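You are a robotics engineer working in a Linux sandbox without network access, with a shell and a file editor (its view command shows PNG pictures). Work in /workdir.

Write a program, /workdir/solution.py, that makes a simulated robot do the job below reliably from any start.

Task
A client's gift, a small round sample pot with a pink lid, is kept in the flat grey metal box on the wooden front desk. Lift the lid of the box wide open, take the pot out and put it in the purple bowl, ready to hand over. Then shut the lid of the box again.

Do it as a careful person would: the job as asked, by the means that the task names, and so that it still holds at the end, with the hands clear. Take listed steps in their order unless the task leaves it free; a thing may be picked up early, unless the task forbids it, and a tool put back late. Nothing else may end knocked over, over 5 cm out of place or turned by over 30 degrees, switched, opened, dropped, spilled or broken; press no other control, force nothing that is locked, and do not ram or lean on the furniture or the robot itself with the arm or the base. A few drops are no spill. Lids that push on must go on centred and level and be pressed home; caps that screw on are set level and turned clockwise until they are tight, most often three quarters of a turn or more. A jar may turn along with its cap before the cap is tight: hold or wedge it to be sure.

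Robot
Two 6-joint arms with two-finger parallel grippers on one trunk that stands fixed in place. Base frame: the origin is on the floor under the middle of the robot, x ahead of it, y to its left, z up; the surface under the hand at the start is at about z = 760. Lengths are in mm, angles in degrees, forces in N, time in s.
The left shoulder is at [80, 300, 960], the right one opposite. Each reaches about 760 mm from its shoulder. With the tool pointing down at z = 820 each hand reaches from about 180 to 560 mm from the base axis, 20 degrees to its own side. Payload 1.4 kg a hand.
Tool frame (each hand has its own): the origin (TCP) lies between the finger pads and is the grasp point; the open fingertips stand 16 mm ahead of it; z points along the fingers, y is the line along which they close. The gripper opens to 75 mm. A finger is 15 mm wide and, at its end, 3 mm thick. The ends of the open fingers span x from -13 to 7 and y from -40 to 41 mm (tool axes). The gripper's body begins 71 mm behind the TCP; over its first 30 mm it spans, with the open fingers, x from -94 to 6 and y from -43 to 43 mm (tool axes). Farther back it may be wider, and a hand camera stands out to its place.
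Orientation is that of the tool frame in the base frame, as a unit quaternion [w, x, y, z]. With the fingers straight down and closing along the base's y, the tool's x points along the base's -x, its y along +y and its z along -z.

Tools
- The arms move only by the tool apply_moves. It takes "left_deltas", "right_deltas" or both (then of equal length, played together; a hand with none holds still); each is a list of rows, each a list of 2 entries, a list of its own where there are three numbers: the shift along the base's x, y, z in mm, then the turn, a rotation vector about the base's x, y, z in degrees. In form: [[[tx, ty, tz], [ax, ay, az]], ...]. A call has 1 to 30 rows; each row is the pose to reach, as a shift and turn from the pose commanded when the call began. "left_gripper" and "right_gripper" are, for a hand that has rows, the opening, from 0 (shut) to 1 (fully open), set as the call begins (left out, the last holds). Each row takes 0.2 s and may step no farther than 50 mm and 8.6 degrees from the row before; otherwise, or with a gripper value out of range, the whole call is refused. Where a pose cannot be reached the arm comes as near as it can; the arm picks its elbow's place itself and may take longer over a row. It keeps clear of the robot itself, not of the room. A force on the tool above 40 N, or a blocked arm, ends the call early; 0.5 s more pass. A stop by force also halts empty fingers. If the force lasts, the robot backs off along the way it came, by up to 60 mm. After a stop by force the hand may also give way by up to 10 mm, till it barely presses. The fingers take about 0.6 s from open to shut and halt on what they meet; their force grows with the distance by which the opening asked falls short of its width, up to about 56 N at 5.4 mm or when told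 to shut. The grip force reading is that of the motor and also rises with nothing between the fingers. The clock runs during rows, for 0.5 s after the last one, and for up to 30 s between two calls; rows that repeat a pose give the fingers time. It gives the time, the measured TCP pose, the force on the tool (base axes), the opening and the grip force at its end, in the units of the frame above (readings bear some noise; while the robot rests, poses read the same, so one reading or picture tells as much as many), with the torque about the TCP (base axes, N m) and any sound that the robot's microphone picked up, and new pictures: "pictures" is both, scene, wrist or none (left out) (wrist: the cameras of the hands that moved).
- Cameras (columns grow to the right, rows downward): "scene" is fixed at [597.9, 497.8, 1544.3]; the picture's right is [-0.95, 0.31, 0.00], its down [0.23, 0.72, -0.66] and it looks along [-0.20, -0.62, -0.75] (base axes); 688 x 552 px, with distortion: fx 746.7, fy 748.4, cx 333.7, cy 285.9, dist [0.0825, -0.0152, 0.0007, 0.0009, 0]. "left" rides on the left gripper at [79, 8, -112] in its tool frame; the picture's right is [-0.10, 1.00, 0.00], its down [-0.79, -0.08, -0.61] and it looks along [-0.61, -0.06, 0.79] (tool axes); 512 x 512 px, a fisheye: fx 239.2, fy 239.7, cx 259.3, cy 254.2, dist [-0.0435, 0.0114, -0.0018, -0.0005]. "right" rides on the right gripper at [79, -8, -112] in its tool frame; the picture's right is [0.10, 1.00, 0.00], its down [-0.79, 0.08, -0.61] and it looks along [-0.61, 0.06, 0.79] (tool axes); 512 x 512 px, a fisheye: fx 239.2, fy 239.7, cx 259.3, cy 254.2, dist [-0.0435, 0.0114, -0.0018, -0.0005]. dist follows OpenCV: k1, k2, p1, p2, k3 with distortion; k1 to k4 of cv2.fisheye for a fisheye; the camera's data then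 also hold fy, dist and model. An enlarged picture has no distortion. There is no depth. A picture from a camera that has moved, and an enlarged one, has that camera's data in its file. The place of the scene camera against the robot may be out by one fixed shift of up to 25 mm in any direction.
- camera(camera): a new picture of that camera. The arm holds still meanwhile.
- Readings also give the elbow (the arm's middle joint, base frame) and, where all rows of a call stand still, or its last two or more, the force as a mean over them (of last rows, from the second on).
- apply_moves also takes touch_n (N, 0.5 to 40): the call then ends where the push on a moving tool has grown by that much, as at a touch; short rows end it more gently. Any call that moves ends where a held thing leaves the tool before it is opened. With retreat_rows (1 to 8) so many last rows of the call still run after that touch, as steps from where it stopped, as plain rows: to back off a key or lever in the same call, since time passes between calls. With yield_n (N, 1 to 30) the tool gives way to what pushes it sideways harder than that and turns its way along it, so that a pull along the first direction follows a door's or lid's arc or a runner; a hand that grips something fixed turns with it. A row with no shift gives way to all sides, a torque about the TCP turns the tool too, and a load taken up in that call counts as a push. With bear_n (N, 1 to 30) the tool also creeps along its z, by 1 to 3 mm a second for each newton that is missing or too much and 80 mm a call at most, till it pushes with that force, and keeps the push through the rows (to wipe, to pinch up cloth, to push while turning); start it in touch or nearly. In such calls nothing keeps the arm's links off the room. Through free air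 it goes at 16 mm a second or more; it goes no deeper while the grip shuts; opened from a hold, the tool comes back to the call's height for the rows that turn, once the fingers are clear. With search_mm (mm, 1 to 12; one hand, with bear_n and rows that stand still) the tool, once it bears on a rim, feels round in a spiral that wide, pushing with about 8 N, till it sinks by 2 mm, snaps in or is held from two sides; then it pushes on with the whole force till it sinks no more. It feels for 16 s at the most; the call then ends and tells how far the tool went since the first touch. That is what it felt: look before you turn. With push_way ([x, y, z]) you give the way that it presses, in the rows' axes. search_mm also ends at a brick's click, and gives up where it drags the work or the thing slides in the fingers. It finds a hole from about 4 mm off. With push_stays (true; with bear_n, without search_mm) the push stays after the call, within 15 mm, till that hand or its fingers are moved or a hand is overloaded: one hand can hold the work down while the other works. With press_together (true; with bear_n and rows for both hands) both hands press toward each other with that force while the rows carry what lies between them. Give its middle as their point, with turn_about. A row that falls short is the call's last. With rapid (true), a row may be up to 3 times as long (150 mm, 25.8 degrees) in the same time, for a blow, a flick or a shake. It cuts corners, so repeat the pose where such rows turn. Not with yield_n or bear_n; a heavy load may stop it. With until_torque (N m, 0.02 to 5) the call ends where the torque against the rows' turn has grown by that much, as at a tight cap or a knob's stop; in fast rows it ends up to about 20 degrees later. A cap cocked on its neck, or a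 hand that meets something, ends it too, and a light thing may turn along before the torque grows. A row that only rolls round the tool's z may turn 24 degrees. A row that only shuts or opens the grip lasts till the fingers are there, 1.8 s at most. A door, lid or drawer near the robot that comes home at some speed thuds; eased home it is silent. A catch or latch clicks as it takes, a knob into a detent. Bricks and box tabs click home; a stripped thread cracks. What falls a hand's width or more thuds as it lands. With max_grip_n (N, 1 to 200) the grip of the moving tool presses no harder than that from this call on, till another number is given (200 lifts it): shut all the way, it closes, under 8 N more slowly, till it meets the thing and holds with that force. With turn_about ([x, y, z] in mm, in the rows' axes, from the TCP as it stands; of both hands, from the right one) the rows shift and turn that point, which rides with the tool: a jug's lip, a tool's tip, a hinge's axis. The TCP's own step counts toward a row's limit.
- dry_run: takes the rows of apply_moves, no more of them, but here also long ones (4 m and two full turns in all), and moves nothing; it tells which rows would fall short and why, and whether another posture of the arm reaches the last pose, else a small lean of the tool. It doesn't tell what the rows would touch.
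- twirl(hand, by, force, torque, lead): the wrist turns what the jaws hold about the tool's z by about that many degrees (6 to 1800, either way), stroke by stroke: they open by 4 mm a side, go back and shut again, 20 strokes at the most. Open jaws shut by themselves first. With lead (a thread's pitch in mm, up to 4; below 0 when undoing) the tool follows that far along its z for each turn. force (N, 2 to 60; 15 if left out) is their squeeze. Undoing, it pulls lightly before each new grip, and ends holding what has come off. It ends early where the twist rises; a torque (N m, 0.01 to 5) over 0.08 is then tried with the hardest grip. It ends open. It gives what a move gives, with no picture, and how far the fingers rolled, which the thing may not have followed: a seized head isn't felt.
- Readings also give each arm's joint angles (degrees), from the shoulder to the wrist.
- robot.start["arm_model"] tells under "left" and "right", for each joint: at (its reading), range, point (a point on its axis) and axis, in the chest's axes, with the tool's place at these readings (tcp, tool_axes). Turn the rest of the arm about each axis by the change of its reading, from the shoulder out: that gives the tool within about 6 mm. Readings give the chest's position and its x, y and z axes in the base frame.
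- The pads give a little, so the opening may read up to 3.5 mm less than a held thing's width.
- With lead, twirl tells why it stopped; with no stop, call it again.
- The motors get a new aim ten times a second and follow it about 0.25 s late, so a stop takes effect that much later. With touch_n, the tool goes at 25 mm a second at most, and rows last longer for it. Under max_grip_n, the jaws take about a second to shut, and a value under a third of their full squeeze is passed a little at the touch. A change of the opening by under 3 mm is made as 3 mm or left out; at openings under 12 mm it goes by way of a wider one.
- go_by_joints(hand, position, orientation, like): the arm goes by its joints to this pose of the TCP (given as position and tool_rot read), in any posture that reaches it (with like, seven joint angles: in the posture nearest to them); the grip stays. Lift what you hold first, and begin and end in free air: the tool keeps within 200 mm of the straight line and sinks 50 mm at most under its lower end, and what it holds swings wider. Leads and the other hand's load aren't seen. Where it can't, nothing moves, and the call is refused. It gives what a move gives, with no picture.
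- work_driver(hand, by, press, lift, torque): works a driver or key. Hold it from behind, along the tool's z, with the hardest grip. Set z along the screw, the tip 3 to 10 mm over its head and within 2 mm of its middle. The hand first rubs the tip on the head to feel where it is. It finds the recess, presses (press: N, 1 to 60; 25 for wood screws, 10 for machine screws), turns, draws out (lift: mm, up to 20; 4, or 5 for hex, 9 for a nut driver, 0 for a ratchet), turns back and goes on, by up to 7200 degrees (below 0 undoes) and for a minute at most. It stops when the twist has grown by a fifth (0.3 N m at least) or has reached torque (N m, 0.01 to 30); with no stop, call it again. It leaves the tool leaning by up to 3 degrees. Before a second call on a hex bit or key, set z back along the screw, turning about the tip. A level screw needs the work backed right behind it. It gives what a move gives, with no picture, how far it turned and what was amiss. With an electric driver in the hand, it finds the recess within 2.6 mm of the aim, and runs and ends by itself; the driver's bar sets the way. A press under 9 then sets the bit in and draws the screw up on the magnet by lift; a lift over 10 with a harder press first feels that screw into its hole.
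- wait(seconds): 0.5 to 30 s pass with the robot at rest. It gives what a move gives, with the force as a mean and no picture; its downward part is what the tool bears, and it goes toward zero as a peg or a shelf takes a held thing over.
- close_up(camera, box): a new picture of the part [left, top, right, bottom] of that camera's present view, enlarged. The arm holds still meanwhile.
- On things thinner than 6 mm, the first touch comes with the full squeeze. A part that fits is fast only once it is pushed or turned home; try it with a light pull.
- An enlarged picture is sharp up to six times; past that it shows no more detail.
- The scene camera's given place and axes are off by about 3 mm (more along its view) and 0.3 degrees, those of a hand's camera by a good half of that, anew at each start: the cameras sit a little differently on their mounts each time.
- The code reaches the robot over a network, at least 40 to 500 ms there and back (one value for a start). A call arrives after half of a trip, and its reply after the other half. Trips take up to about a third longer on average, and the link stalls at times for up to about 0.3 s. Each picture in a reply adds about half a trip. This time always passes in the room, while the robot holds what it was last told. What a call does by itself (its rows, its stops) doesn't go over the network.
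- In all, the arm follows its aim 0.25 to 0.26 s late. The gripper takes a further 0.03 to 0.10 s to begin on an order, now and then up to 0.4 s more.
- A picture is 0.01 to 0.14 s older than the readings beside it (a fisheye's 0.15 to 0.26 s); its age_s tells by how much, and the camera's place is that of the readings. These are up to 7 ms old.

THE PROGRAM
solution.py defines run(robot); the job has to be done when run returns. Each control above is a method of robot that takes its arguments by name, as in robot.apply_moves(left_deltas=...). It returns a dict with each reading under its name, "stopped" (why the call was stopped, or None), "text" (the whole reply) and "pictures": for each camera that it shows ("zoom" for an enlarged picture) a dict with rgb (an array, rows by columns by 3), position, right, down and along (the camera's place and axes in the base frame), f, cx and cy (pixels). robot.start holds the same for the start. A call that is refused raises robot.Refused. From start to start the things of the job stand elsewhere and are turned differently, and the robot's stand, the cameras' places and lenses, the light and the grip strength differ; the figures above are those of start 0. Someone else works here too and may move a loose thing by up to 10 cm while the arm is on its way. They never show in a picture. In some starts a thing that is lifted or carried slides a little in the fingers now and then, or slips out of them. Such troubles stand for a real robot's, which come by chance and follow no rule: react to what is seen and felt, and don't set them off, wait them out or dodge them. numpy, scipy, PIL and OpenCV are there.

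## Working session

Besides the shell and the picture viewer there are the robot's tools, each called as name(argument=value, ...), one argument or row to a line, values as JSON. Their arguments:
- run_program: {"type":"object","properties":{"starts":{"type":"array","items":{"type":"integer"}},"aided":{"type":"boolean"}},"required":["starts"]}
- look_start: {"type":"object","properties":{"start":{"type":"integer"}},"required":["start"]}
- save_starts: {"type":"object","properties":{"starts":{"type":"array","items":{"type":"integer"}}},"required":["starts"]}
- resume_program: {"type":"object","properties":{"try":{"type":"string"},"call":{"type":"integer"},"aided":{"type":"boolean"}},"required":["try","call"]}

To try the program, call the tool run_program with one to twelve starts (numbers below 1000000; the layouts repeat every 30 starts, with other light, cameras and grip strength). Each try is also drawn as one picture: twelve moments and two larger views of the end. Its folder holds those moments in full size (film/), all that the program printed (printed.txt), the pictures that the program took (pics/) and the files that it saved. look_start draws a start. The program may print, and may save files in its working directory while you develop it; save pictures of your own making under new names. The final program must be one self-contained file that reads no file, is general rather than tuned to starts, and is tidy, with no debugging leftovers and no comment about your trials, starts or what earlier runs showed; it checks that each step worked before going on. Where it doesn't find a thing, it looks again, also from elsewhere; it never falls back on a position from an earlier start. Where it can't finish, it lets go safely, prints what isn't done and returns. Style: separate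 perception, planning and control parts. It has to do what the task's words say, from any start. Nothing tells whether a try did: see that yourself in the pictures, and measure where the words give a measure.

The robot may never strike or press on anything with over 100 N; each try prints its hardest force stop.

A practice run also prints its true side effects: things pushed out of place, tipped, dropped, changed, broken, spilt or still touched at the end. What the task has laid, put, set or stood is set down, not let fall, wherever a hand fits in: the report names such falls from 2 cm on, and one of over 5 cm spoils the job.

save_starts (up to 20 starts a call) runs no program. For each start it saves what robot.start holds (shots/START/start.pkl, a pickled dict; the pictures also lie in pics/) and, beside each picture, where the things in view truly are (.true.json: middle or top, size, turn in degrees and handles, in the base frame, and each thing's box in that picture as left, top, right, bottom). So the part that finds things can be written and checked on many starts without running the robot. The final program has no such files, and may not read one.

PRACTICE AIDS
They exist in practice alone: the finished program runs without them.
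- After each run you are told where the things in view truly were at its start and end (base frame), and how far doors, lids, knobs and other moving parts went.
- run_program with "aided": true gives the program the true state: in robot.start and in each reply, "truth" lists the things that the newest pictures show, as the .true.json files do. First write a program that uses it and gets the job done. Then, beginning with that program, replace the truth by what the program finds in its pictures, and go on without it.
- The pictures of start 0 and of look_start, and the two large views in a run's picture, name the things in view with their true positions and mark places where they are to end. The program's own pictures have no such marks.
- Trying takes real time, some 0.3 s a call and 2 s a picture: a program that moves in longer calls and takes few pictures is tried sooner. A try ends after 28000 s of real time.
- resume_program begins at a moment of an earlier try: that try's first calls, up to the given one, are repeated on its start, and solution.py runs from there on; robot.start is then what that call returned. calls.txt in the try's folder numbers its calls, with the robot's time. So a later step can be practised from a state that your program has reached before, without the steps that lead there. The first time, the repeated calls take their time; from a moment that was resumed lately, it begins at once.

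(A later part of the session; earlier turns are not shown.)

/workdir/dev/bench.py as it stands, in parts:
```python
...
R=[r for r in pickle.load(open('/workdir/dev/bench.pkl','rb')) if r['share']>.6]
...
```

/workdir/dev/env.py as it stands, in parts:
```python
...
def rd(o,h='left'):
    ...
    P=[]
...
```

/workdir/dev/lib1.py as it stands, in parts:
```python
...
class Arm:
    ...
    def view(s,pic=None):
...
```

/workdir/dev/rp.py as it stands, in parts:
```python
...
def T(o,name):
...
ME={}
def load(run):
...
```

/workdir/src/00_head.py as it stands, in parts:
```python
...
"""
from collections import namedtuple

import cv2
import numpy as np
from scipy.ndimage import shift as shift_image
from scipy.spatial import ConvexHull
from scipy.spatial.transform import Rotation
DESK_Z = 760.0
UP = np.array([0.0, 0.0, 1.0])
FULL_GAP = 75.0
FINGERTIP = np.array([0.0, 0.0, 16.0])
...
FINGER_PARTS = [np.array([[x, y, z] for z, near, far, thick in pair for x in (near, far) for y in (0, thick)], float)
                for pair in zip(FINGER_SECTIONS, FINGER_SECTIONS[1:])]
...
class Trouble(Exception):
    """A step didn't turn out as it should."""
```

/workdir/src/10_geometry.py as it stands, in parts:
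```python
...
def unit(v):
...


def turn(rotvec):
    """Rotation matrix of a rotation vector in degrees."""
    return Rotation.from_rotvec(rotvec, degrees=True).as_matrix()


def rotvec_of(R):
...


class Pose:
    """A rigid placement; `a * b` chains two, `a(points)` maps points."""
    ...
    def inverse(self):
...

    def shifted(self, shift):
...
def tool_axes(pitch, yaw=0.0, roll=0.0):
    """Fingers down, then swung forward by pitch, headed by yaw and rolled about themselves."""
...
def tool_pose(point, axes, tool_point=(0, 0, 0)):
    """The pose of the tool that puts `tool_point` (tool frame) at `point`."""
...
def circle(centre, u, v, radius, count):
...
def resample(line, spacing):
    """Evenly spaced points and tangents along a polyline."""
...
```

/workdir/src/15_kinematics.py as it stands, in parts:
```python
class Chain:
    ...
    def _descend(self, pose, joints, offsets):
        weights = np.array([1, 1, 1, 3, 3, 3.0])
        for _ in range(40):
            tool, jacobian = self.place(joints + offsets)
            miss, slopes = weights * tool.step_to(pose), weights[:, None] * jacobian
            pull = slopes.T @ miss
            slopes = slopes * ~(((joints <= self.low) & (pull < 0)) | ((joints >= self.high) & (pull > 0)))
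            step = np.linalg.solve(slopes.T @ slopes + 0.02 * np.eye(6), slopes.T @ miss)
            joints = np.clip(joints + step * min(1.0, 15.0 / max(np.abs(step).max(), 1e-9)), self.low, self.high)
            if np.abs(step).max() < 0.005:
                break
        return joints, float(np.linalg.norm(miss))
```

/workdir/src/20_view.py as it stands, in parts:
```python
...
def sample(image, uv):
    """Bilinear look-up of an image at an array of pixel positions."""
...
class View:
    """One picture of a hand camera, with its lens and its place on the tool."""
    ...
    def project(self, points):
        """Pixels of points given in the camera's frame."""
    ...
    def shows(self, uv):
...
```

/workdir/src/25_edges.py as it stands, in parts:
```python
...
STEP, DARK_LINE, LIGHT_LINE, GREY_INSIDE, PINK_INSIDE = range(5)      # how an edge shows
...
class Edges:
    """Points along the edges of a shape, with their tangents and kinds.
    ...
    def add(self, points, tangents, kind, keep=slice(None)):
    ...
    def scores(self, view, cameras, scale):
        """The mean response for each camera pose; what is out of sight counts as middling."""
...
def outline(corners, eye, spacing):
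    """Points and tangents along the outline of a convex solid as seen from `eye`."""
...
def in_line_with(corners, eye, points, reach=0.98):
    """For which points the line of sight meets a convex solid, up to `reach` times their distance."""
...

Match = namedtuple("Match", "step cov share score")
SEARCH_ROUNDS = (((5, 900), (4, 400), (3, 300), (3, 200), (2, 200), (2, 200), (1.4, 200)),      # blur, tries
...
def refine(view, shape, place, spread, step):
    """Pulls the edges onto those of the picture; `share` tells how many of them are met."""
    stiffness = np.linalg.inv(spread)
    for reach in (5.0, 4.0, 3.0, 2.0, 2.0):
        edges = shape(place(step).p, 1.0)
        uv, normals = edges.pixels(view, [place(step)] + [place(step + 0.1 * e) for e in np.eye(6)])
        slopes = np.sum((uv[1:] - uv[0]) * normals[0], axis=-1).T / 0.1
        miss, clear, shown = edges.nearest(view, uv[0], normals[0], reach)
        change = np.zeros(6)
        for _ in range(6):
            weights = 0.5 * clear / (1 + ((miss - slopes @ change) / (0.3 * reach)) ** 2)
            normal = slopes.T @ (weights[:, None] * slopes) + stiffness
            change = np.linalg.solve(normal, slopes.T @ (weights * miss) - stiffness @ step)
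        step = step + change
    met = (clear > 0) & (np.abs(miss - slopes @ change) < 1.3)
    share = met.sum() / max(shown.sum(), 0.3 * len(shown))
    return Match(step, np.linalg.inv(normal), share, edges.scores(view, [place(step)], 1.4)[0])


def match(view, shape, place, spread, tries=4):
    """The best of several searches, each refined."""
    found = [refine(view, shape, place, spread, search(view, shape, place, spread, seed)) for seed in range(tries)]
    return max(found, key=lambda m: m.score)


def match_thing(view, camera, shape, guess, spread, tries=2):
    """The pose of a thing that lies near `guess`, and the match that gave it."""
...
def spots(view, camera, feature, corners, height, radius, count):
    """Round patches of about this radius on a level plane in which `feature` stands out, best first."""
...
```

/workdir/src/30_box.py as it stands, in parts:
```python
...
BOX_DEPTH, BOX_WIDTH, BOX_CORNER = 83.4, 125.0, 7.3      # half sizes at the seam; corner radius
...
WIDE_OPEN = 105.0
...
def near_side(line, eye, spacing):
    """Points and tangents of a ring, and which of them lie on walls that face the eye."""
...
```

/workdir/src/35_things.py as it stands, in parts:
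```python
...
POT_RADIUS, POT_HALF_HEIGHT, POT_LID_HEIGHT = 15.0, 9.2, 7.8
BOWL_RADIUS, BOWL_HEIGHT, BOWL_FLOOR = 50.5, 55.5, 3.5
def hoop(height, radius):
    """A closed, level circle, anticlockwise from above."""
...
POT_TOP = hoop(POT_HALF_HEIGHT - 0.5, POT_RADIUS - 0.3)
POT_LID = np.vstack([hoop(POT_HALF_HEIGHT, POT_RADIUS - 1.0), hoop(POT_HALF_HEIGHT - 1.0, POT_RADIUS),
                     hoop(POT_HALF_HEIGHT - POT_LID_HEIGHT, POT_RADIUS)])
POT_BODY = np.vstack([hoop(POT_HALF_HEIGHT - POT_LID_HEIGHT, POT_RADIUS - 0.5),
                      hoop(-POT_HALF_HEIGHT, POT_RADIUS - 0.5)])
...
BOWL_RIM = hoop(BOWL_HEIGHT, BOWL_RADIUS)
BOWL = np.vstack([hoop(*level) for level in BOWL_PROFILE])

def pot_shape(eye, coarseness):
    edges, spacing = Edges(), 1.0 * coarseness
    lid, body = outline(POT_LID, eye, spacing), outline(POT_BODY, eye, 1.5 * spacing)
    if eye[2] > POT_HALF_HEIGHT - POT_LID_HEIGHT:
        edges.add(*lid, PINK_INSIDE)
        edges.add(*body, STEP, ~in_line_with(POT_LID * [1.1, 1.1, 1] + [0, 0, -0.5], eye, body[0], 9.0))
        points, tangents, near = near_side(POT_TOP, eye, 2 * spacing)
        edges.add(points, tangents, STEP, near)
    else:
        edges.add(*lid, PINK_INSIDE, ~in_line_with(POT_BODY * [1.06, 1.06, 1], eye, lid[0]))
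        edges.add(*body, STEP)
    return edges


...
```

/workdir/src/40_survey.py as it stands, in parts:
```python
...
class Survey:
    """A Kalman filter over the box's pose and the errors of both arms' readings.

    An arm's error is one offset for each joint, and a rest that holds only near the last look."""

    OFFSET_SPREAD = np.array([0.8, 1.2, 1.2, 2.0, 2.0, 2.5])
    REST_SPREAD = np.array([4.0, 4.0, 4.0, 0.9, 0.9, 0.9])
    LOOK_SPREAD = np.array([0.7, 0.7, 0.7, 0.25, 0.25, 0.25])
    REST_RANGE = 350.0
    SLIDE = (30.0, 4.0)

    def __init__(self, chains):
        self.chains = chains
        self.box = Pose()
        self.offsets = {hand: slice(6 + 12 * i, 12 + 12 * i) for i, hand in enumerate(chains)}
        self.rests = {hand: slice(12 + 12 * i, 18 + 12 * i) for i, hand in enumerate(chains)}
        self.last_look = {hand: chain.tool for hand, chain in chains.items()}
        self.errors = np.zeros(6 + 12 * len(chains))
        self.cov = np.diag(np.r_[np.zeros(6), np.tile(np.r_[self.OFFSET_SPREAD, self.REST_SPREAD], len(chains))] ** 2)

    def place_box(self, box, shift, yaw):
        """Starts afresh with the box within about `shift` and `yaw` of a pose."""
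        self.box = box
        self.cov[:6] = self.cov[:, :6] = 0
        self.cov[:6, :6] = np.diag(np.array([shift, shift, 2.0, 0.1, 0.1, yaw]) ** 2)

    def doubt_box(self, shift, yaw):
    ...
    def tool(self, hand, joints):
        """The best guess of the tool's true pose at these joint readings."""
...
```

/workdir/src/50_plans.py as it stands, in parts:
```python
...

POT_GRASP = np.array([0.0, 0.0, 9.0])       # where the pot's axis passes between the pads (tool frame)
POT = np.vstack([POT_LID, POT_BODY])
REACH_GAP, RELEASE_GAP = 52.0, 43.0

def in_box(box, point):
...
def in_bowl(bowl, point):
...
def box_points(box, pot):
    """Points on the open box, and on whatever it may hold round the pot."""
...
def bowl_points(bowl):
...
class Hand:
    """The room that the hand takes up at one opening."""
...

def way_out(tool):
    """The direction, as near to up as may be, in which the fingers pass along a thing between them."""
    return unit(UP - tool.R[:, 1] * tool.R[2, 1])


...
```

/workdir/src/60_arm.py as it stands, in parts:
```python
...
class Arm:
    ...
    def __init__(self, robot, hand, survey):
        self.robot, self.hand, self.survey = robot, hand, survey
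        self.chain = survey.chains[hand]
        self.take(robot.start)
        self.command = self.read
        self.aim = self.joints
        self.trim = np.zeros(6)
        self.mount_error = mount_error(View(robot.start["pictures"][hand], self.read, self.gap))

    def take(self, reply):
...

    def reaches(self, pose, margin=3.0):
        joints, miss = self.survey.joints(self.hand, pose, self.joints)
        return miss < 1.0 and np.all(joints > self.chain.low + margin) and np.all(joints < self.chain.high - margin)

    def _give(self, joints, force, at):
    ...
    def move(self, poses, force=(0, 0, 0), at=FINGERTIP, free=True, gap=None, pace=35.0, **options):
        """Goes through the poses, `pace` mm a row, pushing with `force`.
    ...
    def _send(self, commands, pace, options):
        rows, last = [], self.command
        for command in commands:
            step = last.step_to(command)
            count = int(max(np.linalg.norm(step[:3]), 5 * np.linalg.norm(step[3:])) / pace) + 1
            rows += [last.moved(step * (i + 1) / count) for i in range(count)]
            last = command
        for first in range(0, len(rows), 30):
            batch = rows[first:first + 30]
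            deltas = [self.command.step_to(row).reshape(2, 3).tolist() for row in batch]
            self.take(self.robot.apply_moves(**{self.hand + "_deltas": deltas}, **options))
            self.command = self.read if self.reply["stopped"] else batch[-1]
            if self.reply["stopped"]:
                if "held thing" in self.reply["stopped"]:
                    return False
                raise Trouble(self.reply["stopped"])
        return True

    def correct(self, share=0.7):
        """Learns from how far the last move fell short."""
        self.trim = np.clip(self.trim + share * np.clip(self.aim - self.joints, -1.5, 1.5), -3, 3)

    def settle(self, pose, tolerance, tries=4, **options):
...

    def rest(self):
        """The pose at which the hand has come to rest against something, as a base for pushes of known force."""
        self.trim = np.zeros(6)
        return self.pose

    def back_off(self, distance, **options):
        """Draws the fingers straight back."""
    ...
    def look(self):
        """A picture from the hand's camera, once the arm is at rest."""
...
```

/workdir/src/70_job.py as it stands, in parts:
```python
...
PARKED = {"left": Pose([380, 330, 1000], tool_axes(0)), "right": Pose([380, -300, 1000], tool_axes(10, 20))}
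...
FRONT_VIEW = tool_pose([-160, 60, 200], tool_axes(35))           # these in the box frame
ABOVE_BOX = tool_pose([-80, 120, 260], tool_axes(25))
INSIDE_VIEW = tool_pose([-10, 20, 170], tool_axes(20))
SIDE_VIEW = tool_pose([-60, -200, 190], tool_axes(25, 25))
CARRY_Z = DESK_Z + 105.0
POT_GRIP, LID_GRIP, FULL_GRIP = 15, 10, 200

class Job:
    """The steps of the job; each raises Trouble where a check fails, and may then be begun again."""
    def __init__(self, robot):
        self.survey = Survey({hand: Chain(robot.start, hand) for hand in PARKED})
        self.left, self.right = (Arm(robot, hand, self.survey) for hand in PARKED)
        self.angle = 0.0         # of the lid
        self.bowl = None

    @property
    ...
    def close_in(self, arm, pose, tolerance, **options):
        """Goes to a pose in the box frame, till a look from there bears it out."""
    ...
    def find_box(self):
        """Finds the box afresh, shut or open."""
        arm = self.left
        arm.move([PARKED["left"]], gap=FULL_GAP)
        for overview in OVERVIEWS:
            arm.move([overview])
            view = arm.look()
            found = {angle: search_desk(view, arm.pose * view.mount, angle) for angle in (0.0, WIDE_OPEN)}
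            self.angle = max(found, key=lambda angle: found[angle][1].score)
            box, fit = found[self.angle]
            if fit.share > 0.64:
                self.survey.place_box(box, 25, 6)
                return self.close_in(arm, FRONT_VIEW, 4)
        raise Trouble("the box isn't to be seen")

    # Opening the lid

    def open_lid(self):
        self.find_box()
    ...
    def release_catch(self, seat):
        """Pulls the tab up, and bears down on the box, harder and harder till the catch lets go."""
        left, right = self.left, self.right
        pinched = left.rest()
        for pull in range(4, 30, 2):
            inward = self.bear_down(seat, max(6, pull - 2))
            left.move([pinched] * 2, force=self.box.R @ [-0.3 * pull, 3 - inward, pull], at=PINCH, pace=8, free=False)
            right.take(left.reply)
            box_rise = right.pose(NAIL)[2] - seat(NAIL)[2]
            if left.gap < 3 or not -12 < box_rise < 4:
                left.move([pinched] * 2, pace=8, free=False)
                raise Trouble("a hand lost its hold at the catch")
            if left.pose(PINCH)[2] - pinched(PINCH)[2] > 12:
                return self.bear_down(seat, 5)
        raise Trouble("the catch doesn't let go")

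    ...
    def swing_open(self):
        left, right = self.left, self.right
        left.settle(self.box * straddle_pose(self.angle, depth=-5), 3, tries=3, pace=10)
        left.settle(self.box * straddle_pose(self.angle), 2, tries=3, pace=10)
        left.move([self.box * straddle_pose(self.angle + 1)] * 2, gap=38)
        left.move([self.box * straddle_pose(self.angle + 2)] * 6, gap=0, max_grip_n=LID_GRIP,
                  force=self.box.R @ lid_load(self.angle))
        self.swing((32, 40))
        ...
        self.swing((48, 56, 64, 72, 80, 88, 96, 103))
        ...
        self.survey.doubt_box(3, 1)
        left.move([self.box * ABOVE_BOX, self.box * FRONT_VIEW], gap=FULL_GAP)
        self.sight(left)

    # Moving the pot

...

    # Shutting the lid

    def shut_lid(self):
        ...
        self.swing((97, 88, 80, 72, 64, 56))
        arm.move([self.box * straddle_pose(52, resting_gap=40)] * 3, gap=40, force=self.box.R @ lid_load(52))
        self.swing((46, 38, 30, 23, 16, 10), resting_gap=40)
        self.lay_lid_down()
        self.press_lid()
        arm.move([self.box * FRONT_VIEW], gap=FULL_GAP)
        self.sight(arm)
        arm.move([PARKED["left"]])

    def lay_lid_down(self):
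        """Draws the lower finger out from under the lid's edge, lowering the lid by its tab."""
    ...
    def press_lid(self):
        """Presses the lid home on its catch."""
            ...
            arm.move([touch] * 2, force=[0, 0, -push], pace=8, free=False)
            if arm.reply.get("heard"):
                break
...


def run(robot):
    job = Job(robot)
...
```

View /workdir/dev/m1.png

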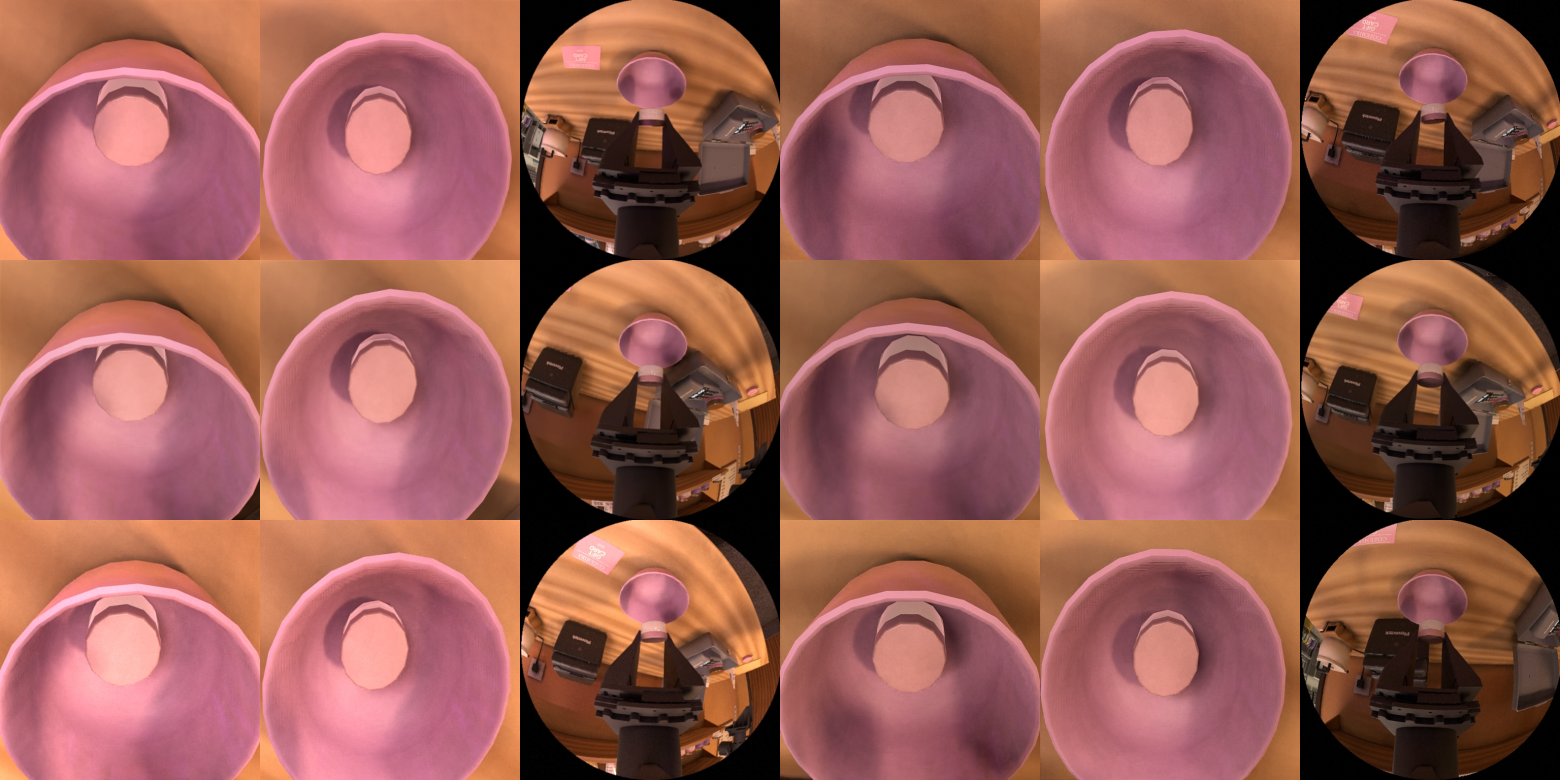

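```bash
cd /workdir && cp -r src old/src_025 && python3 - <<'EOF'
import re
def sub(f,a,b):
    s=open(f).read();assert s.count(a)==1,(f,a,s.count(a));open(f,'w').write(s.replace(a,b))
# ---- head
sub('src/00_head.py','from collections import namedtuple\n','from collections import namedtuple\nfrom contextlib import suppress\n')
sub('src/00_head.py','import ConvexHull','import ConvexHull, QhullError')
# ---- things
f='src/35_things.py';s=open(f).read();s=s[:s.index('def pot_shape')]
s+='''def pot_shape(lid_edge):
    """The shape of the pot against a ground on which its lid's outline is of this kind."""
    def shape(eye, coarseness):
        edges, spacing = Edges(), 1.0 * coarseness
        lid, body = outline(POT_LID, eye, spacing), outline(POT_BODY, eye, 1.5 * spacing)
        if eye[2] > POT_HALF_HEIGHT - POT_LID_HEIGHT:
            edges.add(*lid, lid_edge)
            edges.add(*body, STEP, ~in_line_with(POT_LID * [1.1, 1.1, 1] + [0, 0, -0.5], eye, body[0], 9.0))
            points, tangents, near = near_side(POT_TOP, eye, 2 * spacing)
            edges.add(points, tangents, STEP, near)
        else:
            edges.add(*lid, lid_edge, ~in_line_with(POT_BODY * [1.06, 1.06, 1], eye, lid[0]))
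            edges.add(*body, STEP)
        return edges

    return shape


def bowl_shape(eye, coarseness):
    edges = Edges()
    edges.add(*outline(BOWL, eye, 3.0 * coarseness), PINK_INSIDE)
    points, tangents = resample(BOWL_RIM, 5.0 * coarseness)
    edges.add(points, tangents, STEP, in_line_with(BOWL, eye, points + [0, 0, 1], 9.0))
    return edges


def pinkness(view, camera, points):
    """How far toward pink and purple, and away from the colour of wood, these points of the room look."""
    uv = view.project(camera.inverse()(points))
    shown = view.shows(uv)
    return np.median(sample(view.red - view.yellow, uv)[shown]) if shown.any() else 0.0


# Where to look for the pot: two corners, the height of its top, how high above the desk its middle may be,
# and whether the ground is pinker than the pot itself.
Region = namedtuple("Region", "corners height ceiling purple")


def pot_spots(view, camera, region):
    """Places that may be the pot: small, round, pale, and of another colour than the ground."""
    feature = 0.25 * view.light + (0.7 * view.red - view.yellow) * (-1 if region.purple else 1)
    return spots(view, camera, feature, region.corners, DESK_Z + region.height, POT_RADIUS, 4)


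def along_sight(camera, point, across, along, tilt):
    """The covariance of a pose that is known better across the line of sight than along it."""
    sight = unit(point - camera.p)
    spread = np.diag([across ** 2] * 3 + [tilt ** 2] * 3)
    spread[:3, :3] += along ** 2 * np.outer(sight, sight)
    return spread


def fit_pot(view, camera, top, region):
    """The pot in an enlarged picture, with its upper side near `top`, however it lies; or None."""
    shape, spread = pot_shape(STEP if region.purple else PINK_INSIDE), along_sight(camera, top, 4.0, 18.0, 12.0)
    upright = [(np.eye(3), POT_HALF_HEIGHT - 2)]
    tumbled = [(turn([180, 0, 0]), 3.0)] + [(turn([0, 0, a]) @ turn([0, 90, 0]), 3.0) for a in range(0, 360, 45)]
    found = []
    for ways, tries in ((upright, 3), (tumbled, 1)):
        found += [match_thing(view, camera, shape, Pose(top - drop * UP, R), spread, tries) for R, drop in ways]
        pot, best = max(found, key=lambda f: f[1].score)
        if best.share > 0.8:
            break
    return pot if best.share > 0.6 and -8 < pot.p[2] - DESK_Z < region.ceiling else None


def follow_pot(view, camera, pot, leeway):
    """The pot in an enlarged picture, within about `leeway` of a pose at which it was seen before; or None."""
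    spread = along_sight(camera, pot.p, leeway, leeway + 1, leeway + 2)
    pot, found = match_thing(view, camera, pot_shape(PINK_INSIDE), pot, spread, 4)
    return pot if found.share > 0.6 else None


def is_purple(view, camera, bowl):
    return pinkness(view, camera, bowl(hoop(BOWL_HEIGHT, 25))) - pinkness(view, camera, bowl(hoop(30, 95))) > 0.5


def fit_bowl(view, camera):
    """The pose of the bowl in a picture, or None."""
    corners = [[250, -520], [750, 420]]
    spread = np.diag(np.array([10, 10, 7, 1.5, 1.5, 1]) ** 2)
    feature = np.clip(view.red - view.yellow, -1, 1) + 0.15 * view.light
    found = [match_thing(view, camera, bowl_shape, Pose([x, y, DESK_Z]), spread)
             for x, y, _ in spots(view, camera, feature, corners, DESK_Z + 45, BOWL_RADIUS, 3)]
    found = [(bowl, fit) for bowl, fit in found
             if fit.share > 0.6 and abs(bowl.p[2] - DESK_Z) < 25 and is_purple(view, camera, bowl)]
    return max(found, key=lambda f: f[1].score)[0] if found else None
'''
open(f,'w').write(s)
# ---- plans
f='src/50_plans.py';s=open(f).read()
s=s.replace('POT_GRASP = np.array([0.0, 0.0, 9.0]) ','POT_GRASP = np.array([0.0, 0.0, 11.0])').replace('REACH_GAP, RELEASE_GAP = 52.0, 43.0','REACH_GAP, RELEASE_GAP = 48.0, 43.0\nTIP_MARGIN = 10.0                           # of the fingertips over whatever the pot stands on')
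s=s[:s.index('def way_out')]
s+='''def ground_normal(pot):
    """The upward direction of the surface that the pot stands or lies on."""
    axis = pot.R[:, 2]
    return axis * np.sign(axis[2]) if abs(axis[2]) > 0.7 else unit(UP - axis * axis[2])


def way_out(tool, normal):
    """The direction in which the hand comes and goes: up from the ground, and back along its fingers."""
    return unit(normal - tool.R[:, 2])


def cheapest(choices, hand, obstacles, strain):
    """Of (cost, pose) pairs the pose of least cost, counting tight places and the arm's strain; or None."""
    least, best = np.inf, None
    for cost, pose in sorted(choices, key=lambda choice: choice[0]):
        if cost >= least:
            break
        clearance = hand.clearance(pose, obstacles)
        cost += 3.0 * max(0.0, 10.0 - clearance)
        if clearance > 0 and cost < least:
            cost += strain(pose)
            if cost < least:
                least, best = cost, pose
    return best


def plan_grasp(pot, obstacles, heading, strain):
    """A pose at which the pads close on the round side of the pot, clear of its ground; or None."""
    normal, easy, choices = ground_normal(pot), tool_axes(15, heading), []
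    ground = (pot(POT) @ normal).min()
    for closing in circle([0, 0, 0], pot.R[:, 0], pot.R[:, 1], 1.0, 48):
        if abs(closing @ normal) > 0.1:
            continue
        for lean in range(-72, 73, 3):
            along = turn(lean * closing) @ unit(closing * (closing @ normal) - normal)
            axes = np.array([np.cross(closing, along), closing, along]).T
            twist = np.linalg.norm(rotvec_of(axes @ easy.T))
            if twist < 110:
                pose = tool_pose(pot.p, axes, POT_GRASP)
                lowest = (pose(FINGER_PARTS[0] * [1, 0, 1]) @ normal).min()
                choices.append((0.6 * abs(lean) + 0.4 * twist, pose.shifted((ground + TIP_MARGIN - lowest) * normal)))
    return cheapest(choices, Hand(REACH_GAP), obstacles, strain)


def plan_release(held, spot, obstacles, heading, strain):
    """A pose that sets the pot, which lies at `held` in the tool frame, down on a spot; or None."""
    choices = []
    for pitch in range(-20, 50, 4):
        for swing in range(-45, 46, 15):
            axes = tool_axes(pitch, heading + swing)
            tilt = np.degrees(np.arccos(np.clip((axes @ held.R)[2, 2], -1, 1)))
            drop = (POT @ (axes @ held.R).T)[:, 2].min()
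            cost = min(tilt, 40 + abs(tilt - 90), 220 - tilt) + 0.1 * abs(swing)
            choices.append((cost, tool_pose(spot - drop * UP, axes, held.p)))
    return cheapest(choices, Hand(RELEASE_GAP), obstacles, strain)
'''
open(f,'w').write(s)
# ---- arm
f='src/60_arm.py'
sub(f,'''    def reaches(self, pose, margin=3.0):
        joints, miss = self.survey.joints(self.hand, pose, self.joints)
        return miss < 1.0 and np.all(joints > self.chain.low + margin) and np.all(joints < self.chain.high - margin)
''','''    def heading(self, point):
        """The direction in which the arm points when its hand is over this point."""
        x, y, _ = point - self.chain.points[1]
        return np.degrees(np.arctan2(y, x))

    def strain(self, pose):
        """How ill a pose suits the arm, which moves coarsely with a straight elbow; infinite out of reach."""
        joints, miss = self.survey.joints(self.hand, pose, self.joints)
        if miss > 1.0 or joints[2] < 28 or np.any(joints < self.chain.low + 5) or np.any(joints > self.chain.high - 5):
            return np.inf
        return max(0.0, 48.0 - joints[2])
''')
sub(f,'''        self.trim = np.zeros(6)
        self.mount_error''','''        self.trim = np.zeros(6)
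        self.clicked = False
        self.mount_error''')
sub(f,'''            self.command = self.read if self.reply["stopped"] else batch[-1]
''','''            self.command = self.read if self.reply["stopped"] or "out of reach" in self.reply["text"] else batch[-1]
            self.clicked |= "click" in str(self.reply.get("heard"))
''')
sub(f,'''        self.trim = np.clip(self.trim + share * np.clip(self.aim - self.joints, -1.5, 1.5), -3, 3)
''','''        self.trim = limited(self.trim + share * limited(self.aim - self.joints, 1.5), 3.0)
''')
sub(f,'''    def rest(self):''','''    def creep(self, pose, normal):
        """Sinks toward a pose in steps that never turn back, so that friction keeps its sense.

        Stops level with the pose, or where the hand is held up; gives what is then missing."""
        lag = self.command.p - self.read.p
        for _ in range(12):
            miss = pose(FINGERTIP) - self.pose(FINGERTIP)
            if miss @ normal > -0.7 or np.linalg.norm(self.command.p - self.read.p - lag) > 12:
                break
            self._send([self.command.shifted(miss * np.clip(3.0 / np.linalg.norm(miss), 0.55, 1.0))], 6, {})
        return pose(FINGERTIP) - self.pose(FINGERTIP)

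    def grip(self, gap, **options):
        """Works the fingers with the arm quite still."""
        self._send([self.command] * 6, 35, {self.hand + "_gripper": gap / FULL_GAP, **options})

    def rest(self):''')
sub('src/10_geometry.py','def turn(rotvec)','''def limited(v, limit):
    """The vector, shortened so that no part of it exceeds the limit."""
    return v * min(1.0, limit / max(np.abs(v).max(), 1e-9))


def turn(rotvec)''')
sub('src/15_kinematics.py','step * min(1.0, 15.0 / max(np.abs(step).max(), 1e-9))','limited(step, 15.0)')
sub('src/40_survey.py','''        self.errors = np.zeros(6 + 12 * len(chains))
        self.cov = np.diag(np.r_[np.zeros(6), np.tile(np.r_[self.OFFSET_SPREAD, self.REST_SPREAD], len(chains))] ** 2)

    def place_box(self, box, shift, yaw):
        """Starts afresh with the box within about `shift` and `yaw` of a pose."""
        self.box = box
        self.cov[:6] = self.cov[:, :6] = 0
        self.cov[:6, :6] = np.diag(np.array([shift, shift, 2.0, 0.1, 0.1, yaw]) ** 2)
''','''        self.begin(Pose())

    def begin(self, box):
        """Starts afresh, with the box somewhere near this pose."""
        arms = np.tile(np.r_[self.OFFSET_SPREAD, self.REST_SPREAD], len(self.chains))
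        self.box = box
        self.errors = np.zeros(6 + len(arms))
        self.cov = np.diag(np.r_[self.BOX_SPREAD, arms] ** 2)
''')
sub('src/40_survey.py','''        self.box = Pose()
''','')
sub('src/40_survey.py','''    OFFSET_SPREAD =''','''    BOX_SPREAD = np.array([25.0, 25.0, 2.0, 0.1, 0.1, 6.0])
    OFFSET_SPREAD =''')
EOF
cat dev/bench.py; grep -n place_box -r dev/*.py | head
```

```text
from rp import *
import env
from multiprocessing import Pool
R=[r for r in pickle.load(open('/workdir/dev/bench.pkl','rb')) if r['share']>.6]
if len(sys.argv)>1:exec(open(sys.argv[1]).read())
def one(i):
    r=R[i];v=View(r['pic'],Pose(*r['tool']),r['gap']);ref=Pose(*r['ref']);rng=np.random.default_rng(i);out=[]
    H=lever(ref.p)
    for big in (0,0,1,1):
        C=np.diag(np.array([6,6,6,2,2,2.])**2)+H@np.diag(np.array([25,25,2,.1,.1,5] if big else [3,3,1,.1,.1,1])**2)@H.T
        g=ref.moved(np.linalg.cholesky(C)@rng.standard_normal(6));t=time.process_time()
        m=match(v,box_shape(r['ang']),g.moved,C);c=g.moved(m.step)
        e=np.linalg.norm((c*v.mount.inverse()).p-(ref*v.mount.inverse()).p)
        out.append((r['run'][:3],r['n'],big,e,r['score']-m.score,m.share,time.process_time()-t))
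    return out
if __name__=='__main__':
    with Pool() as p:O=sum(p.map(one,range(len(R))),[])
    for big in(0,1):
        o=[x for x in O if x[2]==big];bad=[x for x in o if x[3]>5 and x[4]>.012]
        print('big',big,'bad',len(bad),'of',len(o),'cpu %.2f'%np.mean([x[6] for x in o]),['%s/%d e%.0f d%.2f q%.2f'%(x[0],x[1],x[3],x[4],x[5]) for x in bad])
dev/bench_make.py:5:    S.place_box(Pose(np.array(T(L[0],'cash box lid')['pivot'])-HINGE),3,.5)
dev/bench_make.py:10:        S.place_box(Pose(np.array(t['pivot'])-HINGE),2,1.5)
dev/e14.py:13:        lid=truth(robot.start,'cash box lid');S.place_box(Pose(np.array(lid['pivot'])-HINGE),5,1)
dev/e15.py:15:        lid=truth(robot.start,'cash box lid');S.place_box(Pose(np.array(lid['pivot'])-HINGE),5,1)
dev/fitbox.py:16:        S.place_box(Pose(t['pivot'],turn([0,0,yaw]))*Pose(-HINGE),2,.5)
dev/t1.py:8:            b,m=search_desk(v,S.tool(h,q)*v.mount,0);print('desk',b.p,rotvec_of(b.R),'%.2f %.2f t %.1f'%(m.share,m.score,time.time()-t0));S.place_box(b,25,6);first=False
```

```bash
cd /workdir && python3 - <<'EOF'
def sub(f,a,b):
    s=open(f).read();assert s.count(a)==1,(f,a,s.count(a));open(f,'w').write(s.replace(a,b))
f='src/70_job.py'
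s=open(f).read()
a=s.index('    # Moving the pot');b=s.index('    # Shutting the lid')
s=s[:a]+'''    # Looking for the pot and the bowl

    def spot_pot(self, arm, view, region):
        """The pot, if it shows in a region; each likely spot gets a closer look."""
        camera = arm.pose * view.mount
        for top in pot_spots(view, camera, region):
            zoom = arm.zoom(view, top, 45)
            pot = fit_pot(zoom, arm.pose * zoom.mount, top, region)
            if pot is not None:
                return pot
        return None

    def pot_in_box(self):
        arm, pot = self.left, None
        corners = self.box([[-BOX_DEPTH, -BOX_WIDTH, 0], [BOX_DEPTH, BOX_WIDTH, 0]])
        for vantage, height in INSIDE_VIEWS:
            arm.move([self.box * vantage])
            pot = self.spot_pot(arm, self.sight(arm), Region(corners, height, 95, False))
            if pot is not None:
                break
        arm.move([self.box * ABOVE_BOX, PARKED["left"]])
        return pot

    def pot_on_desk(self):
        arm = self.right
        corners = [[self.box.p[0] - 230, -520, 0], self.box([BOX_DEPTH + 120, BOX_WIDTH, 0])]
        for vantage in DESK_VIEWS:
            arm.move([self.box * vantage])
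            pot = self.spot_pot(arm, arm.look(), Region(corners, 18, 32, False))
            if pot is not None:
                return pot
        return None

    def pot_is_in_bowl(self):
        arm = self.right
        for vantage in BOWL_VIEWS:
            arm.move([Pose(self.bowl.p, turn([0, 0, arm.heading(self.bowl.p)])) * vantage], gap=FULL_GAP)
            view = self.find_bowl()
            pot = self.spot_pot(arm, view, Region(self.bowl([[-30, -30, 0], [30, 30, 0]]), 22, 45, True))
            if pot is not None and in_bowl(self.bowl, pot.p):
                return True
        return False

    def find_bowl(self):
        """Finds the bowl from where the right hand is, or else from elsewhere; gives the picture."""
        arm = self.right
        for vantage in (None,) + DESK_VIEWS:
            if vantage is not None:
                arm.move([self.box * vantage])
            view = arm.look()
            bowl = fit_bowl(view, arm.pose * view.mount)
            if bowl is not None:
                self.bowl = bowl
                return view
        raise Trouble("the bowl isn't to be seen")

    # Moving the pot

    def move_pot(self):
        if self.held is None:
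            if self.origin is not None and self.pot_is_in_bowl():
                return
            self.right.move([PARKED["right"]])
            self.open_lid()
            pot = self.pot_in_box() or self.pot_on_desk()
            if pot is None:
                raise Trouble("the pot isn't to be seen")
            self.pick(pot)
        self.place()
        if not self.pot_is_in_bowl():
            raise Trouble("the pot doesn't show in the bowl")

    def aim_at(self, pot):
        """The right hand's pose to take the pot."""
        obstacles = np.vstack([box_points(self.box, pot), bowl_points(self.bowl)])
        grasp = plan_grasp(pot, obstacles, self.right.heading(pot.p), self.right.strain)
        if grasp is None:
            raise Trouble("the hand can't get at the pot")
        return grasp

    def follow(self, pot, leeway):
        """Where the right camera now sees the pot, or None."""
        arm = self.right
        zoom = arm.zoom(arm.look(), pot.p, 45)
        return follow_pot(zoom, arm.pose * zoom.mount, pot, leeway)

    def pick(self, pot):
        """Takes the pot with the right hand, without touching what it stands on."""
        arm = self.right
        arm.move([self.box * SIDE_VIEW], gap=REACH_GAP)
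        self.sight(arm)
        self.find_bowl()
        grasp = self.aim_at(pot)
        hover = grasp.shifted(75 * way_out(grasp, ground_normal(pot)))
        arm.move([over(hover, CLEAR_Z), hover])
        if in_box(self.box, pot.p):
            self.sight(arm)
        pot = self.follow(pot, 6.0)
        if pot is None:
            raise Trouble("the pot isn't where it was")
        grasp, normal = self.aim_at(pot), ground_normal(pot)
        way = way_out(grasp, normal)
        arm.move([grasp.shifted(50 * way)], pace=12)
        for distance in (32, 15):
            arm.creep(grasp.shifted(distance * way), normal)
            seen = self.follow(pot, 3.0) or pot
            grasp, pot = grasp.shifted(seen.p - pot.p), seen
        if np.linalg.norm(arm.creep(grasp, normal)) > 5:
            raise Trouble("the fingers don't get round the pot")
        arm.grip(0, max_grip_n=POT_GRIP)
        if not 25 < arm.gap < 35:
            raise Trouble("the fingers missed the pot")
        self.held, self.origin = arm.pose.inverse() * pot, arm.pose
        self.held.p[1] = 0
        self.carry(self.origin.shifted(25 * way), pace=8)

    def carry(self, pose, pace):
        """Takes the hand with the pot to a pose."""
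        for _ in range(3):
            arrived = self.right.move([pose], pace=pace)
            self.check_grip()
            if arrived:
                return

    def check_grip(self):
        if self.right.gap < 12:
            self.held = None
            raise Trouble("the pot slipped out of the fingers")

    def place(self):
        """Carries the pot over the bowl, till a look from there bears out where that is, and sets it in."""
        arm = self.right
        self.carry(over(arm.pose, CARRY_Z), pace=15)
        for _ in range(5):
            bowl, spot = self.bowl, self.bowl([0, 0, BOWL_FLOOR + 1])
            release = plan_release(self.held, spot, bowl_points(bowl), arm.heading(spot), arm.strain)
            if release is None:
                raise Trouble("the hand can't get into the bowl")
            self.carry(over(release, CARRY_Z), pace=25)
            self.find_bowl()
            if np.linalg.norm(self.bowl.p - bowl.p) < 10:
                return self.set_down(release.shifted(self.bowl.p - bowl.p))
        raise Trouble("the looks at the bowl don't agree")

    def set_down(self, release):
        """Lowers the pot to a pose of the hand, lets go, and lifts the hand away."""
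        arm = self.right
        self.carry(over(release, CARRY_Z), pace=25)
        self.carry(release.shifted(25 * UP), pace=15)
        miss = arm.creep(release, UP)
        self.check_grip()
        if np.linalg.norm(miss) > 15:
            raise Trouble("the pot doesn't get down to its place")
        arm.grip(RELEASE_GAP)
        self.held = None
        arm.move([arm.pose.shifted(30 * UP), over(release, CARRY_Z)], pace=15)

    def put_back(self):
        """Sets a pot that is still in the hand down where it was taken from."""
        if self.held is not None:
            self.carry(over(self.right.pose, CARRY_Z), pace=15)
            self.set_down(self.origin)

'''+s[b:]
s=s[:s.index('def run(robot)')].rstrip()+'''

    # Recovering

    def withdraw(self):
        """Eases off, lets go of anything but the pot, and takes the hands clear."""
        arms = [self.left] + ([self.right] if self.held is None else [])
        for arm in arms:
            with suppress(*self.mishaps):
                arm.move([arm.rest()] * 4, gap=arm.gap + 20 * (arm.gap > 3), free=False)
        for arm in reversed(arms):
            with suppress(*self.mishaps):
                arm.back_off(45)
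            with suppress(*self.mishaps):
                arm.move([over(arm.pose, CLEAR_Z), PARKED[arm.hand]])
        if self.angle != WIDE_OPEN:
            self.angle = None

    def attempt(self, step, tries):
        """Carries out a step, beginning it again after trouble; tells whether it worked."""
        for _ in range(tries):
            try:
                step()
                return True
            except self.mishaps as trouble:
                print(f"Trouble: {trouble}")
                self.withdraw()
        return False


def run(robot):
    job = Job(robot)
    if not job.attempt(job.open_lid, 5):
        print("Not done: the box isn't open, and the pot isn't in the bowl.")
        return
    if not job.attempt(job.move_pot, 6):
        job.attempt(job.put_back, 2)
        print("Not done: the pot isn't in the bowl.")
    if not job.attempt(job.shut_lid, 4):
        print("Not done: the box isn't shut.")
'''
open(f,'w').write(s)
sub(f,'''INSIDE_VIEW = tool_pose([-10, 20, 170], tool_axes(20))
''','')
sub(f,'''CARRY_Z = DESK_Z + 105.0
''','''INSIDE_VIEWS = ((tool_pose([-10, 20, 170], tool_axes(20)), 50), (tool_pose([20, 0, 170], tool_axes(5)), 20),
                (tool_pose([10, -50, 180], tool_axes(15, -15)), 35))          # with the height to search at
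DESK_VIEWS = (tool_pose([-60, -220, 190], tool_axes(15, 20)), tool_pose([-110, -90, 190], tool_axes(15, 40)),
              tool_pose([20, -280, 190], tool_axes(22, 10)), tool_pose([-70, -380, 190], tool_axes(10, 0)))
BOWL_VIEWS = (tool_pose([25, 0, 150], tool_axes(15)), tool_pose([0, 0, 130], tool_axes(22, 20)))  # from the bowl
CARRY_Z, CLEAR_Z = DESK_Z + 110.0, DESK_Z + 150.0
''')
sub(f,'''        self.angle = 0.0         # of the lid
        self.bowl = None
''','''        self.mishaps = (Trouble, robot.Refused, QhullError, np.linalg.LinAlgError)
        self.angle = None        # of the lid, if known
        self.bowl = None
        self.held = None         # the pot in the right tool frame, while it is held
        self.origin = None       # the right hand's pose where it last took the pot
''')
sub(f,'''        """Finds the box afresh, shut or open."""
        arm = self.left
        arm.move([PARKED["left"]], gap=FULL_GAP)
''','''        """Finds the box, shut or open: where it was last seen, or else anywhere on the desk."""
        arm = self.left
        if self.angle is not None:
            arm.move([self.box * FRONT_VIEW], gap=FULL_GAP)
            with suppress(Trouble):
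                self.sight(arm)
                return
        self.survey.begin(self.box)
        arm.move([PARKED["left"]], gap=FULL_GAP)
''')
sub(f,'''            self.angle = max(found, key=lambda angle: found[angle][1].score)
            box, fit = found[self.angle]
            if fit.share > 0.64:
                self.survey.place_box(box, 25, 6)
                return self.close_in(arm, FRONT_VIEW, 4)
''','''            self.angle = max(found, key=lambda angle: found[angle][1].merit)
            box, fit = found[self.angle]
            if fit.share > 0.64:
                self.survey.begin(box)
                with suppress(Trouble):
                    self.close_in(arm, FRONT_VIEW, 4)
                    return
        self.angle = None
''')
sub(f,'''                left.move([pinched] * 2, pace=8, free=False)
''','')
sub(f,'''        left.move([self.box * ABOVE_BOX, self.box * FRONT_VIEW], gap=FULL_GAP)
        self.sight(left)
''','''        left.move([self.box * ABOVE_BOX, self.box * FRONT_VIEW], gap=FULL_GAP)
        self.sight(left)
''')
sub(f,'''        arm = self.left
        arm.move([self.box * ABOVE_BOX, self.box * FRONT_VIEW])
        self.sight(arm)
        arm.move([self.box * ABOVE_BOX], gap=36)
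''','''        arm = self.left
        self.right.move([over(self.right.pose, CLEAR_Z), PARKED["right"]])
        self.find_box()
        arm.clicked = False
        if self.angle == WIDE_OPEN:
            self.swing_shut()
            self.lay_lid_down()
        self.press_lid()
        arm.move([self.box * FRONT_VIEW], gap=FULL_GAP)
        self.sight(arm)
        arm.move([PARKED["left"]])

    def swing_shut(self):
        arm = self.left
        arm.move([self.box * ABOVE_BOX], gap=36)
''')
sub(f,'''resting_gap=40)
        self.lay_lid_down()
        self.press_lid()
        arm.move([self.box * FRONT_VIEW], gap=FULL_GAP)
        self.sight(arm)
        arm.move([PARKED["left"]])
''','''resting_gap=40)
''')
sub(f,'''            if arm.reply.get("heard"):''','''            if arm.clicked:''')
sub('src/50_plans.py','''def ground_normal(pot)''','''def over(pose, height):
    """The pose, raised to this height if it is lower."""
    return pose.shifted(max(0.0, height - pose.p[2]) * UP)


def ground_normal(pot)''')
sub('src/25_edges.py','Match = namedtuple("Match", "step cov share score")','Match = namedtuple("Match", "step cov share merit")')
sub('src/25_edges.py','share, edges.scores(view, [place(step)], 1.4)[0])','share, edges.scores(view, [place(step)], 1.4)[0] + 0.3 * share)')
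EOF
sed -i 's/m\.score)/m.merit)/; s/f\[1\]\.score)/f[1].merit)/' src/*.py; grep -n "\.score\b" src/*.py
cd dev; sed -i "s/r\['score'\]-m.score/r['score']+.3*r['share']-m.merit/" bench.py; (time OMP_NUM_THREADS=1 python3 bench.py) 2>&1 | cut -c1-400
```

```text
big 0 bad 2 of 144 cpu 0.83 ['017/62 e36 d0.24 q0.48', '017/86 e5 d0.02 q0.65']
big 1 bad 6 of 144 cpu 0.83 ['013/6 e12 d0.16 q0.45', '013/9 e44 d0.16 q0.49', '017/54 e6 d0.08 q0.58', '017/97 e90 d0.26 q0.46', '018/49 e82 d0.25 q0.50', '019/14 e14 d0.13 q0.57']

real	2m3.330s
user	3m52.280s
sys	0m8.186s
```

```bash
cd /workdir/dev && cat > q.py <<'EOF'
from potfit import *
for run in ('024_start7','024_start17','025_start3','025_start4','025_start5','025_start6','025_start8','025_start9'):
    L,st=load(run);print(run)
    for i,o in enumerate(L):
        if o['call'][1]=='camera' and o['call'][2]['camera']=='right' and o['tag'] in('','place'):
            v=View(o['pictures']['right'],rd(o,'right'),o['right_finger_gap'],ME['right']);cam=Pose(*o['est']['right'])*v.mount
            feature = np.clip(v.red - v.yellow, -1, 1) + 0.15 * v.light;row=[];b=T(o,'mask bowl')['centre']
            for x,y,_ in spots(v,cam,feature,[[250,-520],[750,420]],805,50.5,3):
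                p,m=match_thing(v,cam,bowl_shape,Pose([x,y,760]),np.diag(np.array([10,10,7,1.5,1.5,1])**2))
                row.append('%s q%.2f c%.2f'%('T' if np.linalg.norm(p.p[:2]-b[:2])<30 else 'g',m.share,pinkness(v,cam,p(hoop(55.5,25)))-pinkness(v,cam,p(hoop(30,95)))))
            if L[i+1]['call'][1]=='close_up' and o['tag']=='place':
                bowl=fit_bowl(v,cam);R=Region(bowl([[-30,-30,0],[30,30,0]]),22,45,True);z=View(L[i+1]['pictures']['zoom'],rd(o,'right'),o['right_finger_gap'],ME['right'],2)
                tops=pot_spots(v,cam,R);pot=fit_pot(z,Pose(*o['est']['right'])*z.mount,tops[0],R) if tops else None
                row.append('spots %d pot %s true %s'%(len(tops),pot and (pot.p-bowl.p,pot.R[2,2].round(2)),np.array(T(o,'sample pot of cream')['centre'])-b+[0,0,28]))
            print('  ',' | '.join(row))
EOF
OMP_NUM_THREADS=1 python3 q.py
```

```text
024_start7
   T q1.00 c0.64 | g q0.37 c-0.05 | g q0.40 c0.07
   T q0.91 c0.62 | g q0.20 c-0.02 | g q0.54 c-0.14
   T q0.79 c0.68 | g q0.37 c0.08 | g q0.20 c0.30
   T q0.91 c0.68 | g q0.37 c0.08 | g q0.19 c0.30 | spots 1 pot (array([-4.7, -4. , 10.1]), np.float64(1.0)) true [-9. -7. 13.]
   T q1.00 c0.67 | g q0.37 c0.09 | g q0.39 c0.22 | spots 1 pot (array([-6.3, -5.4,  8.6]), np.float64(1.0)) true [-9. -7. 13.]
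024_start17
   T q0.78 c0.72 | g q0.36 c-0.03 | g q0.59 c-0.14
   T q0.84 c0.64 | g q0.61 c-0.16 | g q0.50 c-0.01
   T q0.82 c0.61 | g q0.63 c-0.16 | g q0.32 c0.38
   T q0.91 c0.69 | g q0.51 c-0.18 | g q0.23 c0.40 | spots 1 pot (array([-6.7, -2.4, 10.9]), np.float64(1.0)) true [-10.  -4.  13.]
   T q1.00 c0.65 | g q0.64 c-0.09 | g q0.61 c-0.04 | spots 1 pot (array([-8. , -2.4,  9.2]), np.float64(1.0)) true [-10.  -4.  13.]
025_start3
   T q1.00 c0.67 | g q0.36 c-0.01 | g q0.55 c0.05
   T q0.82 c0.64 | g q0.48 c0.37 | g q0.25 c0.23
   T q0.78 c0.64 | g q0.39 c-0.04 | g q0.18 c0.03
   T q0.89 c0.67 | g q0.35 c-0.03 | g q0.38 c0.33 | spots 1 pot (array([-5.9, -5.6,  8.3]), np.float64(1.0)) true [-11.  -8.  13.]
   T q1.00 c0.67 | g q0.44 c0.41 | g q0.37 c0.34 | spots 1 pot (array([-8.8, -6.3,  9.2]), np.float64(1.0)) true [-11.  -8.  13.]
025_start4
   T q1.00 c0.64 | g q0.33 c-0.04 | g q0.48 c0.06
   T q0.81 c0.63 | g q0.35 c0.03 | g q0.28 c-0.03
   T q0.87 c0.65 | g q0.37 c0.02 | g q0.50 c0.13 | spots 1 pot (array([-5.9, -5. ,  8.2]), np.float64(1.0)) true [-12.  -8.  13.]
   T q1.00 c0.65 | g q0.35 c0.07 | g q0.57 c-0.16 | spots 1 pot (array([-9.5, -6.2,  8.8]), np.float64(1.0)) true [-12.  -8.  13.]
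025_start5
   T q1.00 c0.67 | g q0.35 c0.01 | g q0.39 c0.03
   T q0.83 c0.64 | g q0.40 c0.05 | g q0.31 c0.00
   T q0.78 c0.63 | g q0.36 c0.13 | g q0.28 c-0.00
   T q0.88 c0.69 | g q0.38 c0.17 | g q0.28 c0.05 | spots 1 pot (array([-5.1, -2.4, 11.1]), np.float64(1.0)) true [-9. -4. 13.]
   T q1.00 c0.67 | g q0.34 c0.03 | g q0.33 c0.32 | spots 1 pot (array([-6.4, -2.7,  9. ]), np.float64(1.0)) true [-9. -4. 13.]
025_start6
   T q1.00 c0.68 | g q0.45 c-0.01 | g q0.62 c-0.03
   T q0.84 c0.65 | g q0.45 c0.11 | g q0.60 c-0.22
   T q0.83 c0.67 | g q0.45 c0.16 | g q0.60 c-0.20
   T q0.92 c0.69 | g q0.49 c0.13 | g q0.37 c0.32 | spots 1 pot (array([-4.5, -4.2, 11.4]), np.float64(1.0)) true [-7. -6. 13.]
   T q1.00 c0.66 | g q0.47 c0.16 | g q0.41 c0.34 | spots 1 pot (array([-5.8, -4.4,  8.8]), np.float64(1.0)) true [-7. -6. 13.]
025_start8
   T q1.00 c0.64 | g q0.45 c-0.02 | g q0.53 c0.13
   T q0.81 c0.67 | g q0.42 c0.07 | g q0.48 c0.06
   T q0.79 c0.67 | g q0.40 c0.16 | g q0.46 c0.02
   T q0.89 c0.70 | g q0.41 c0.13 | g q0.58 c0.13 | spots 1 pot (array([-4.8, -7.2,  9.9]), np.float64(1.0)) true [ -8. -10.  13.]
   T q1.00 c0.69 | g q0.35 c0.04 | g q0.61 c0.05 | spots 1 pot (array([-6.8, -7.8,  8.6]), np.float64(1.0)) true [ -8. -10.  13.]
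025_start9
   T q0.79 c0.72 | g q0.35 c-0.02 | g q0.42 c0.03
   T q0.82 c0.65 | g q0.45 c0.17 | g q0.51 c0.10
   T q0.87 c0.68 | g q0.41 c0.16 | g q0.55 c0.23 | spots 1 pot (array([-5.6, -0.5, 11.3]), np.float64(1.0)) true [-9. -1. 13.]
   T q1.00 c0.67 | g q0.64 c-0.13 | g q0.49 c0.29 | spots 1 pot (array([-7.2,  0. ,  9.5]), np.float64(1.0)) true [-9. -1. 13.]
```

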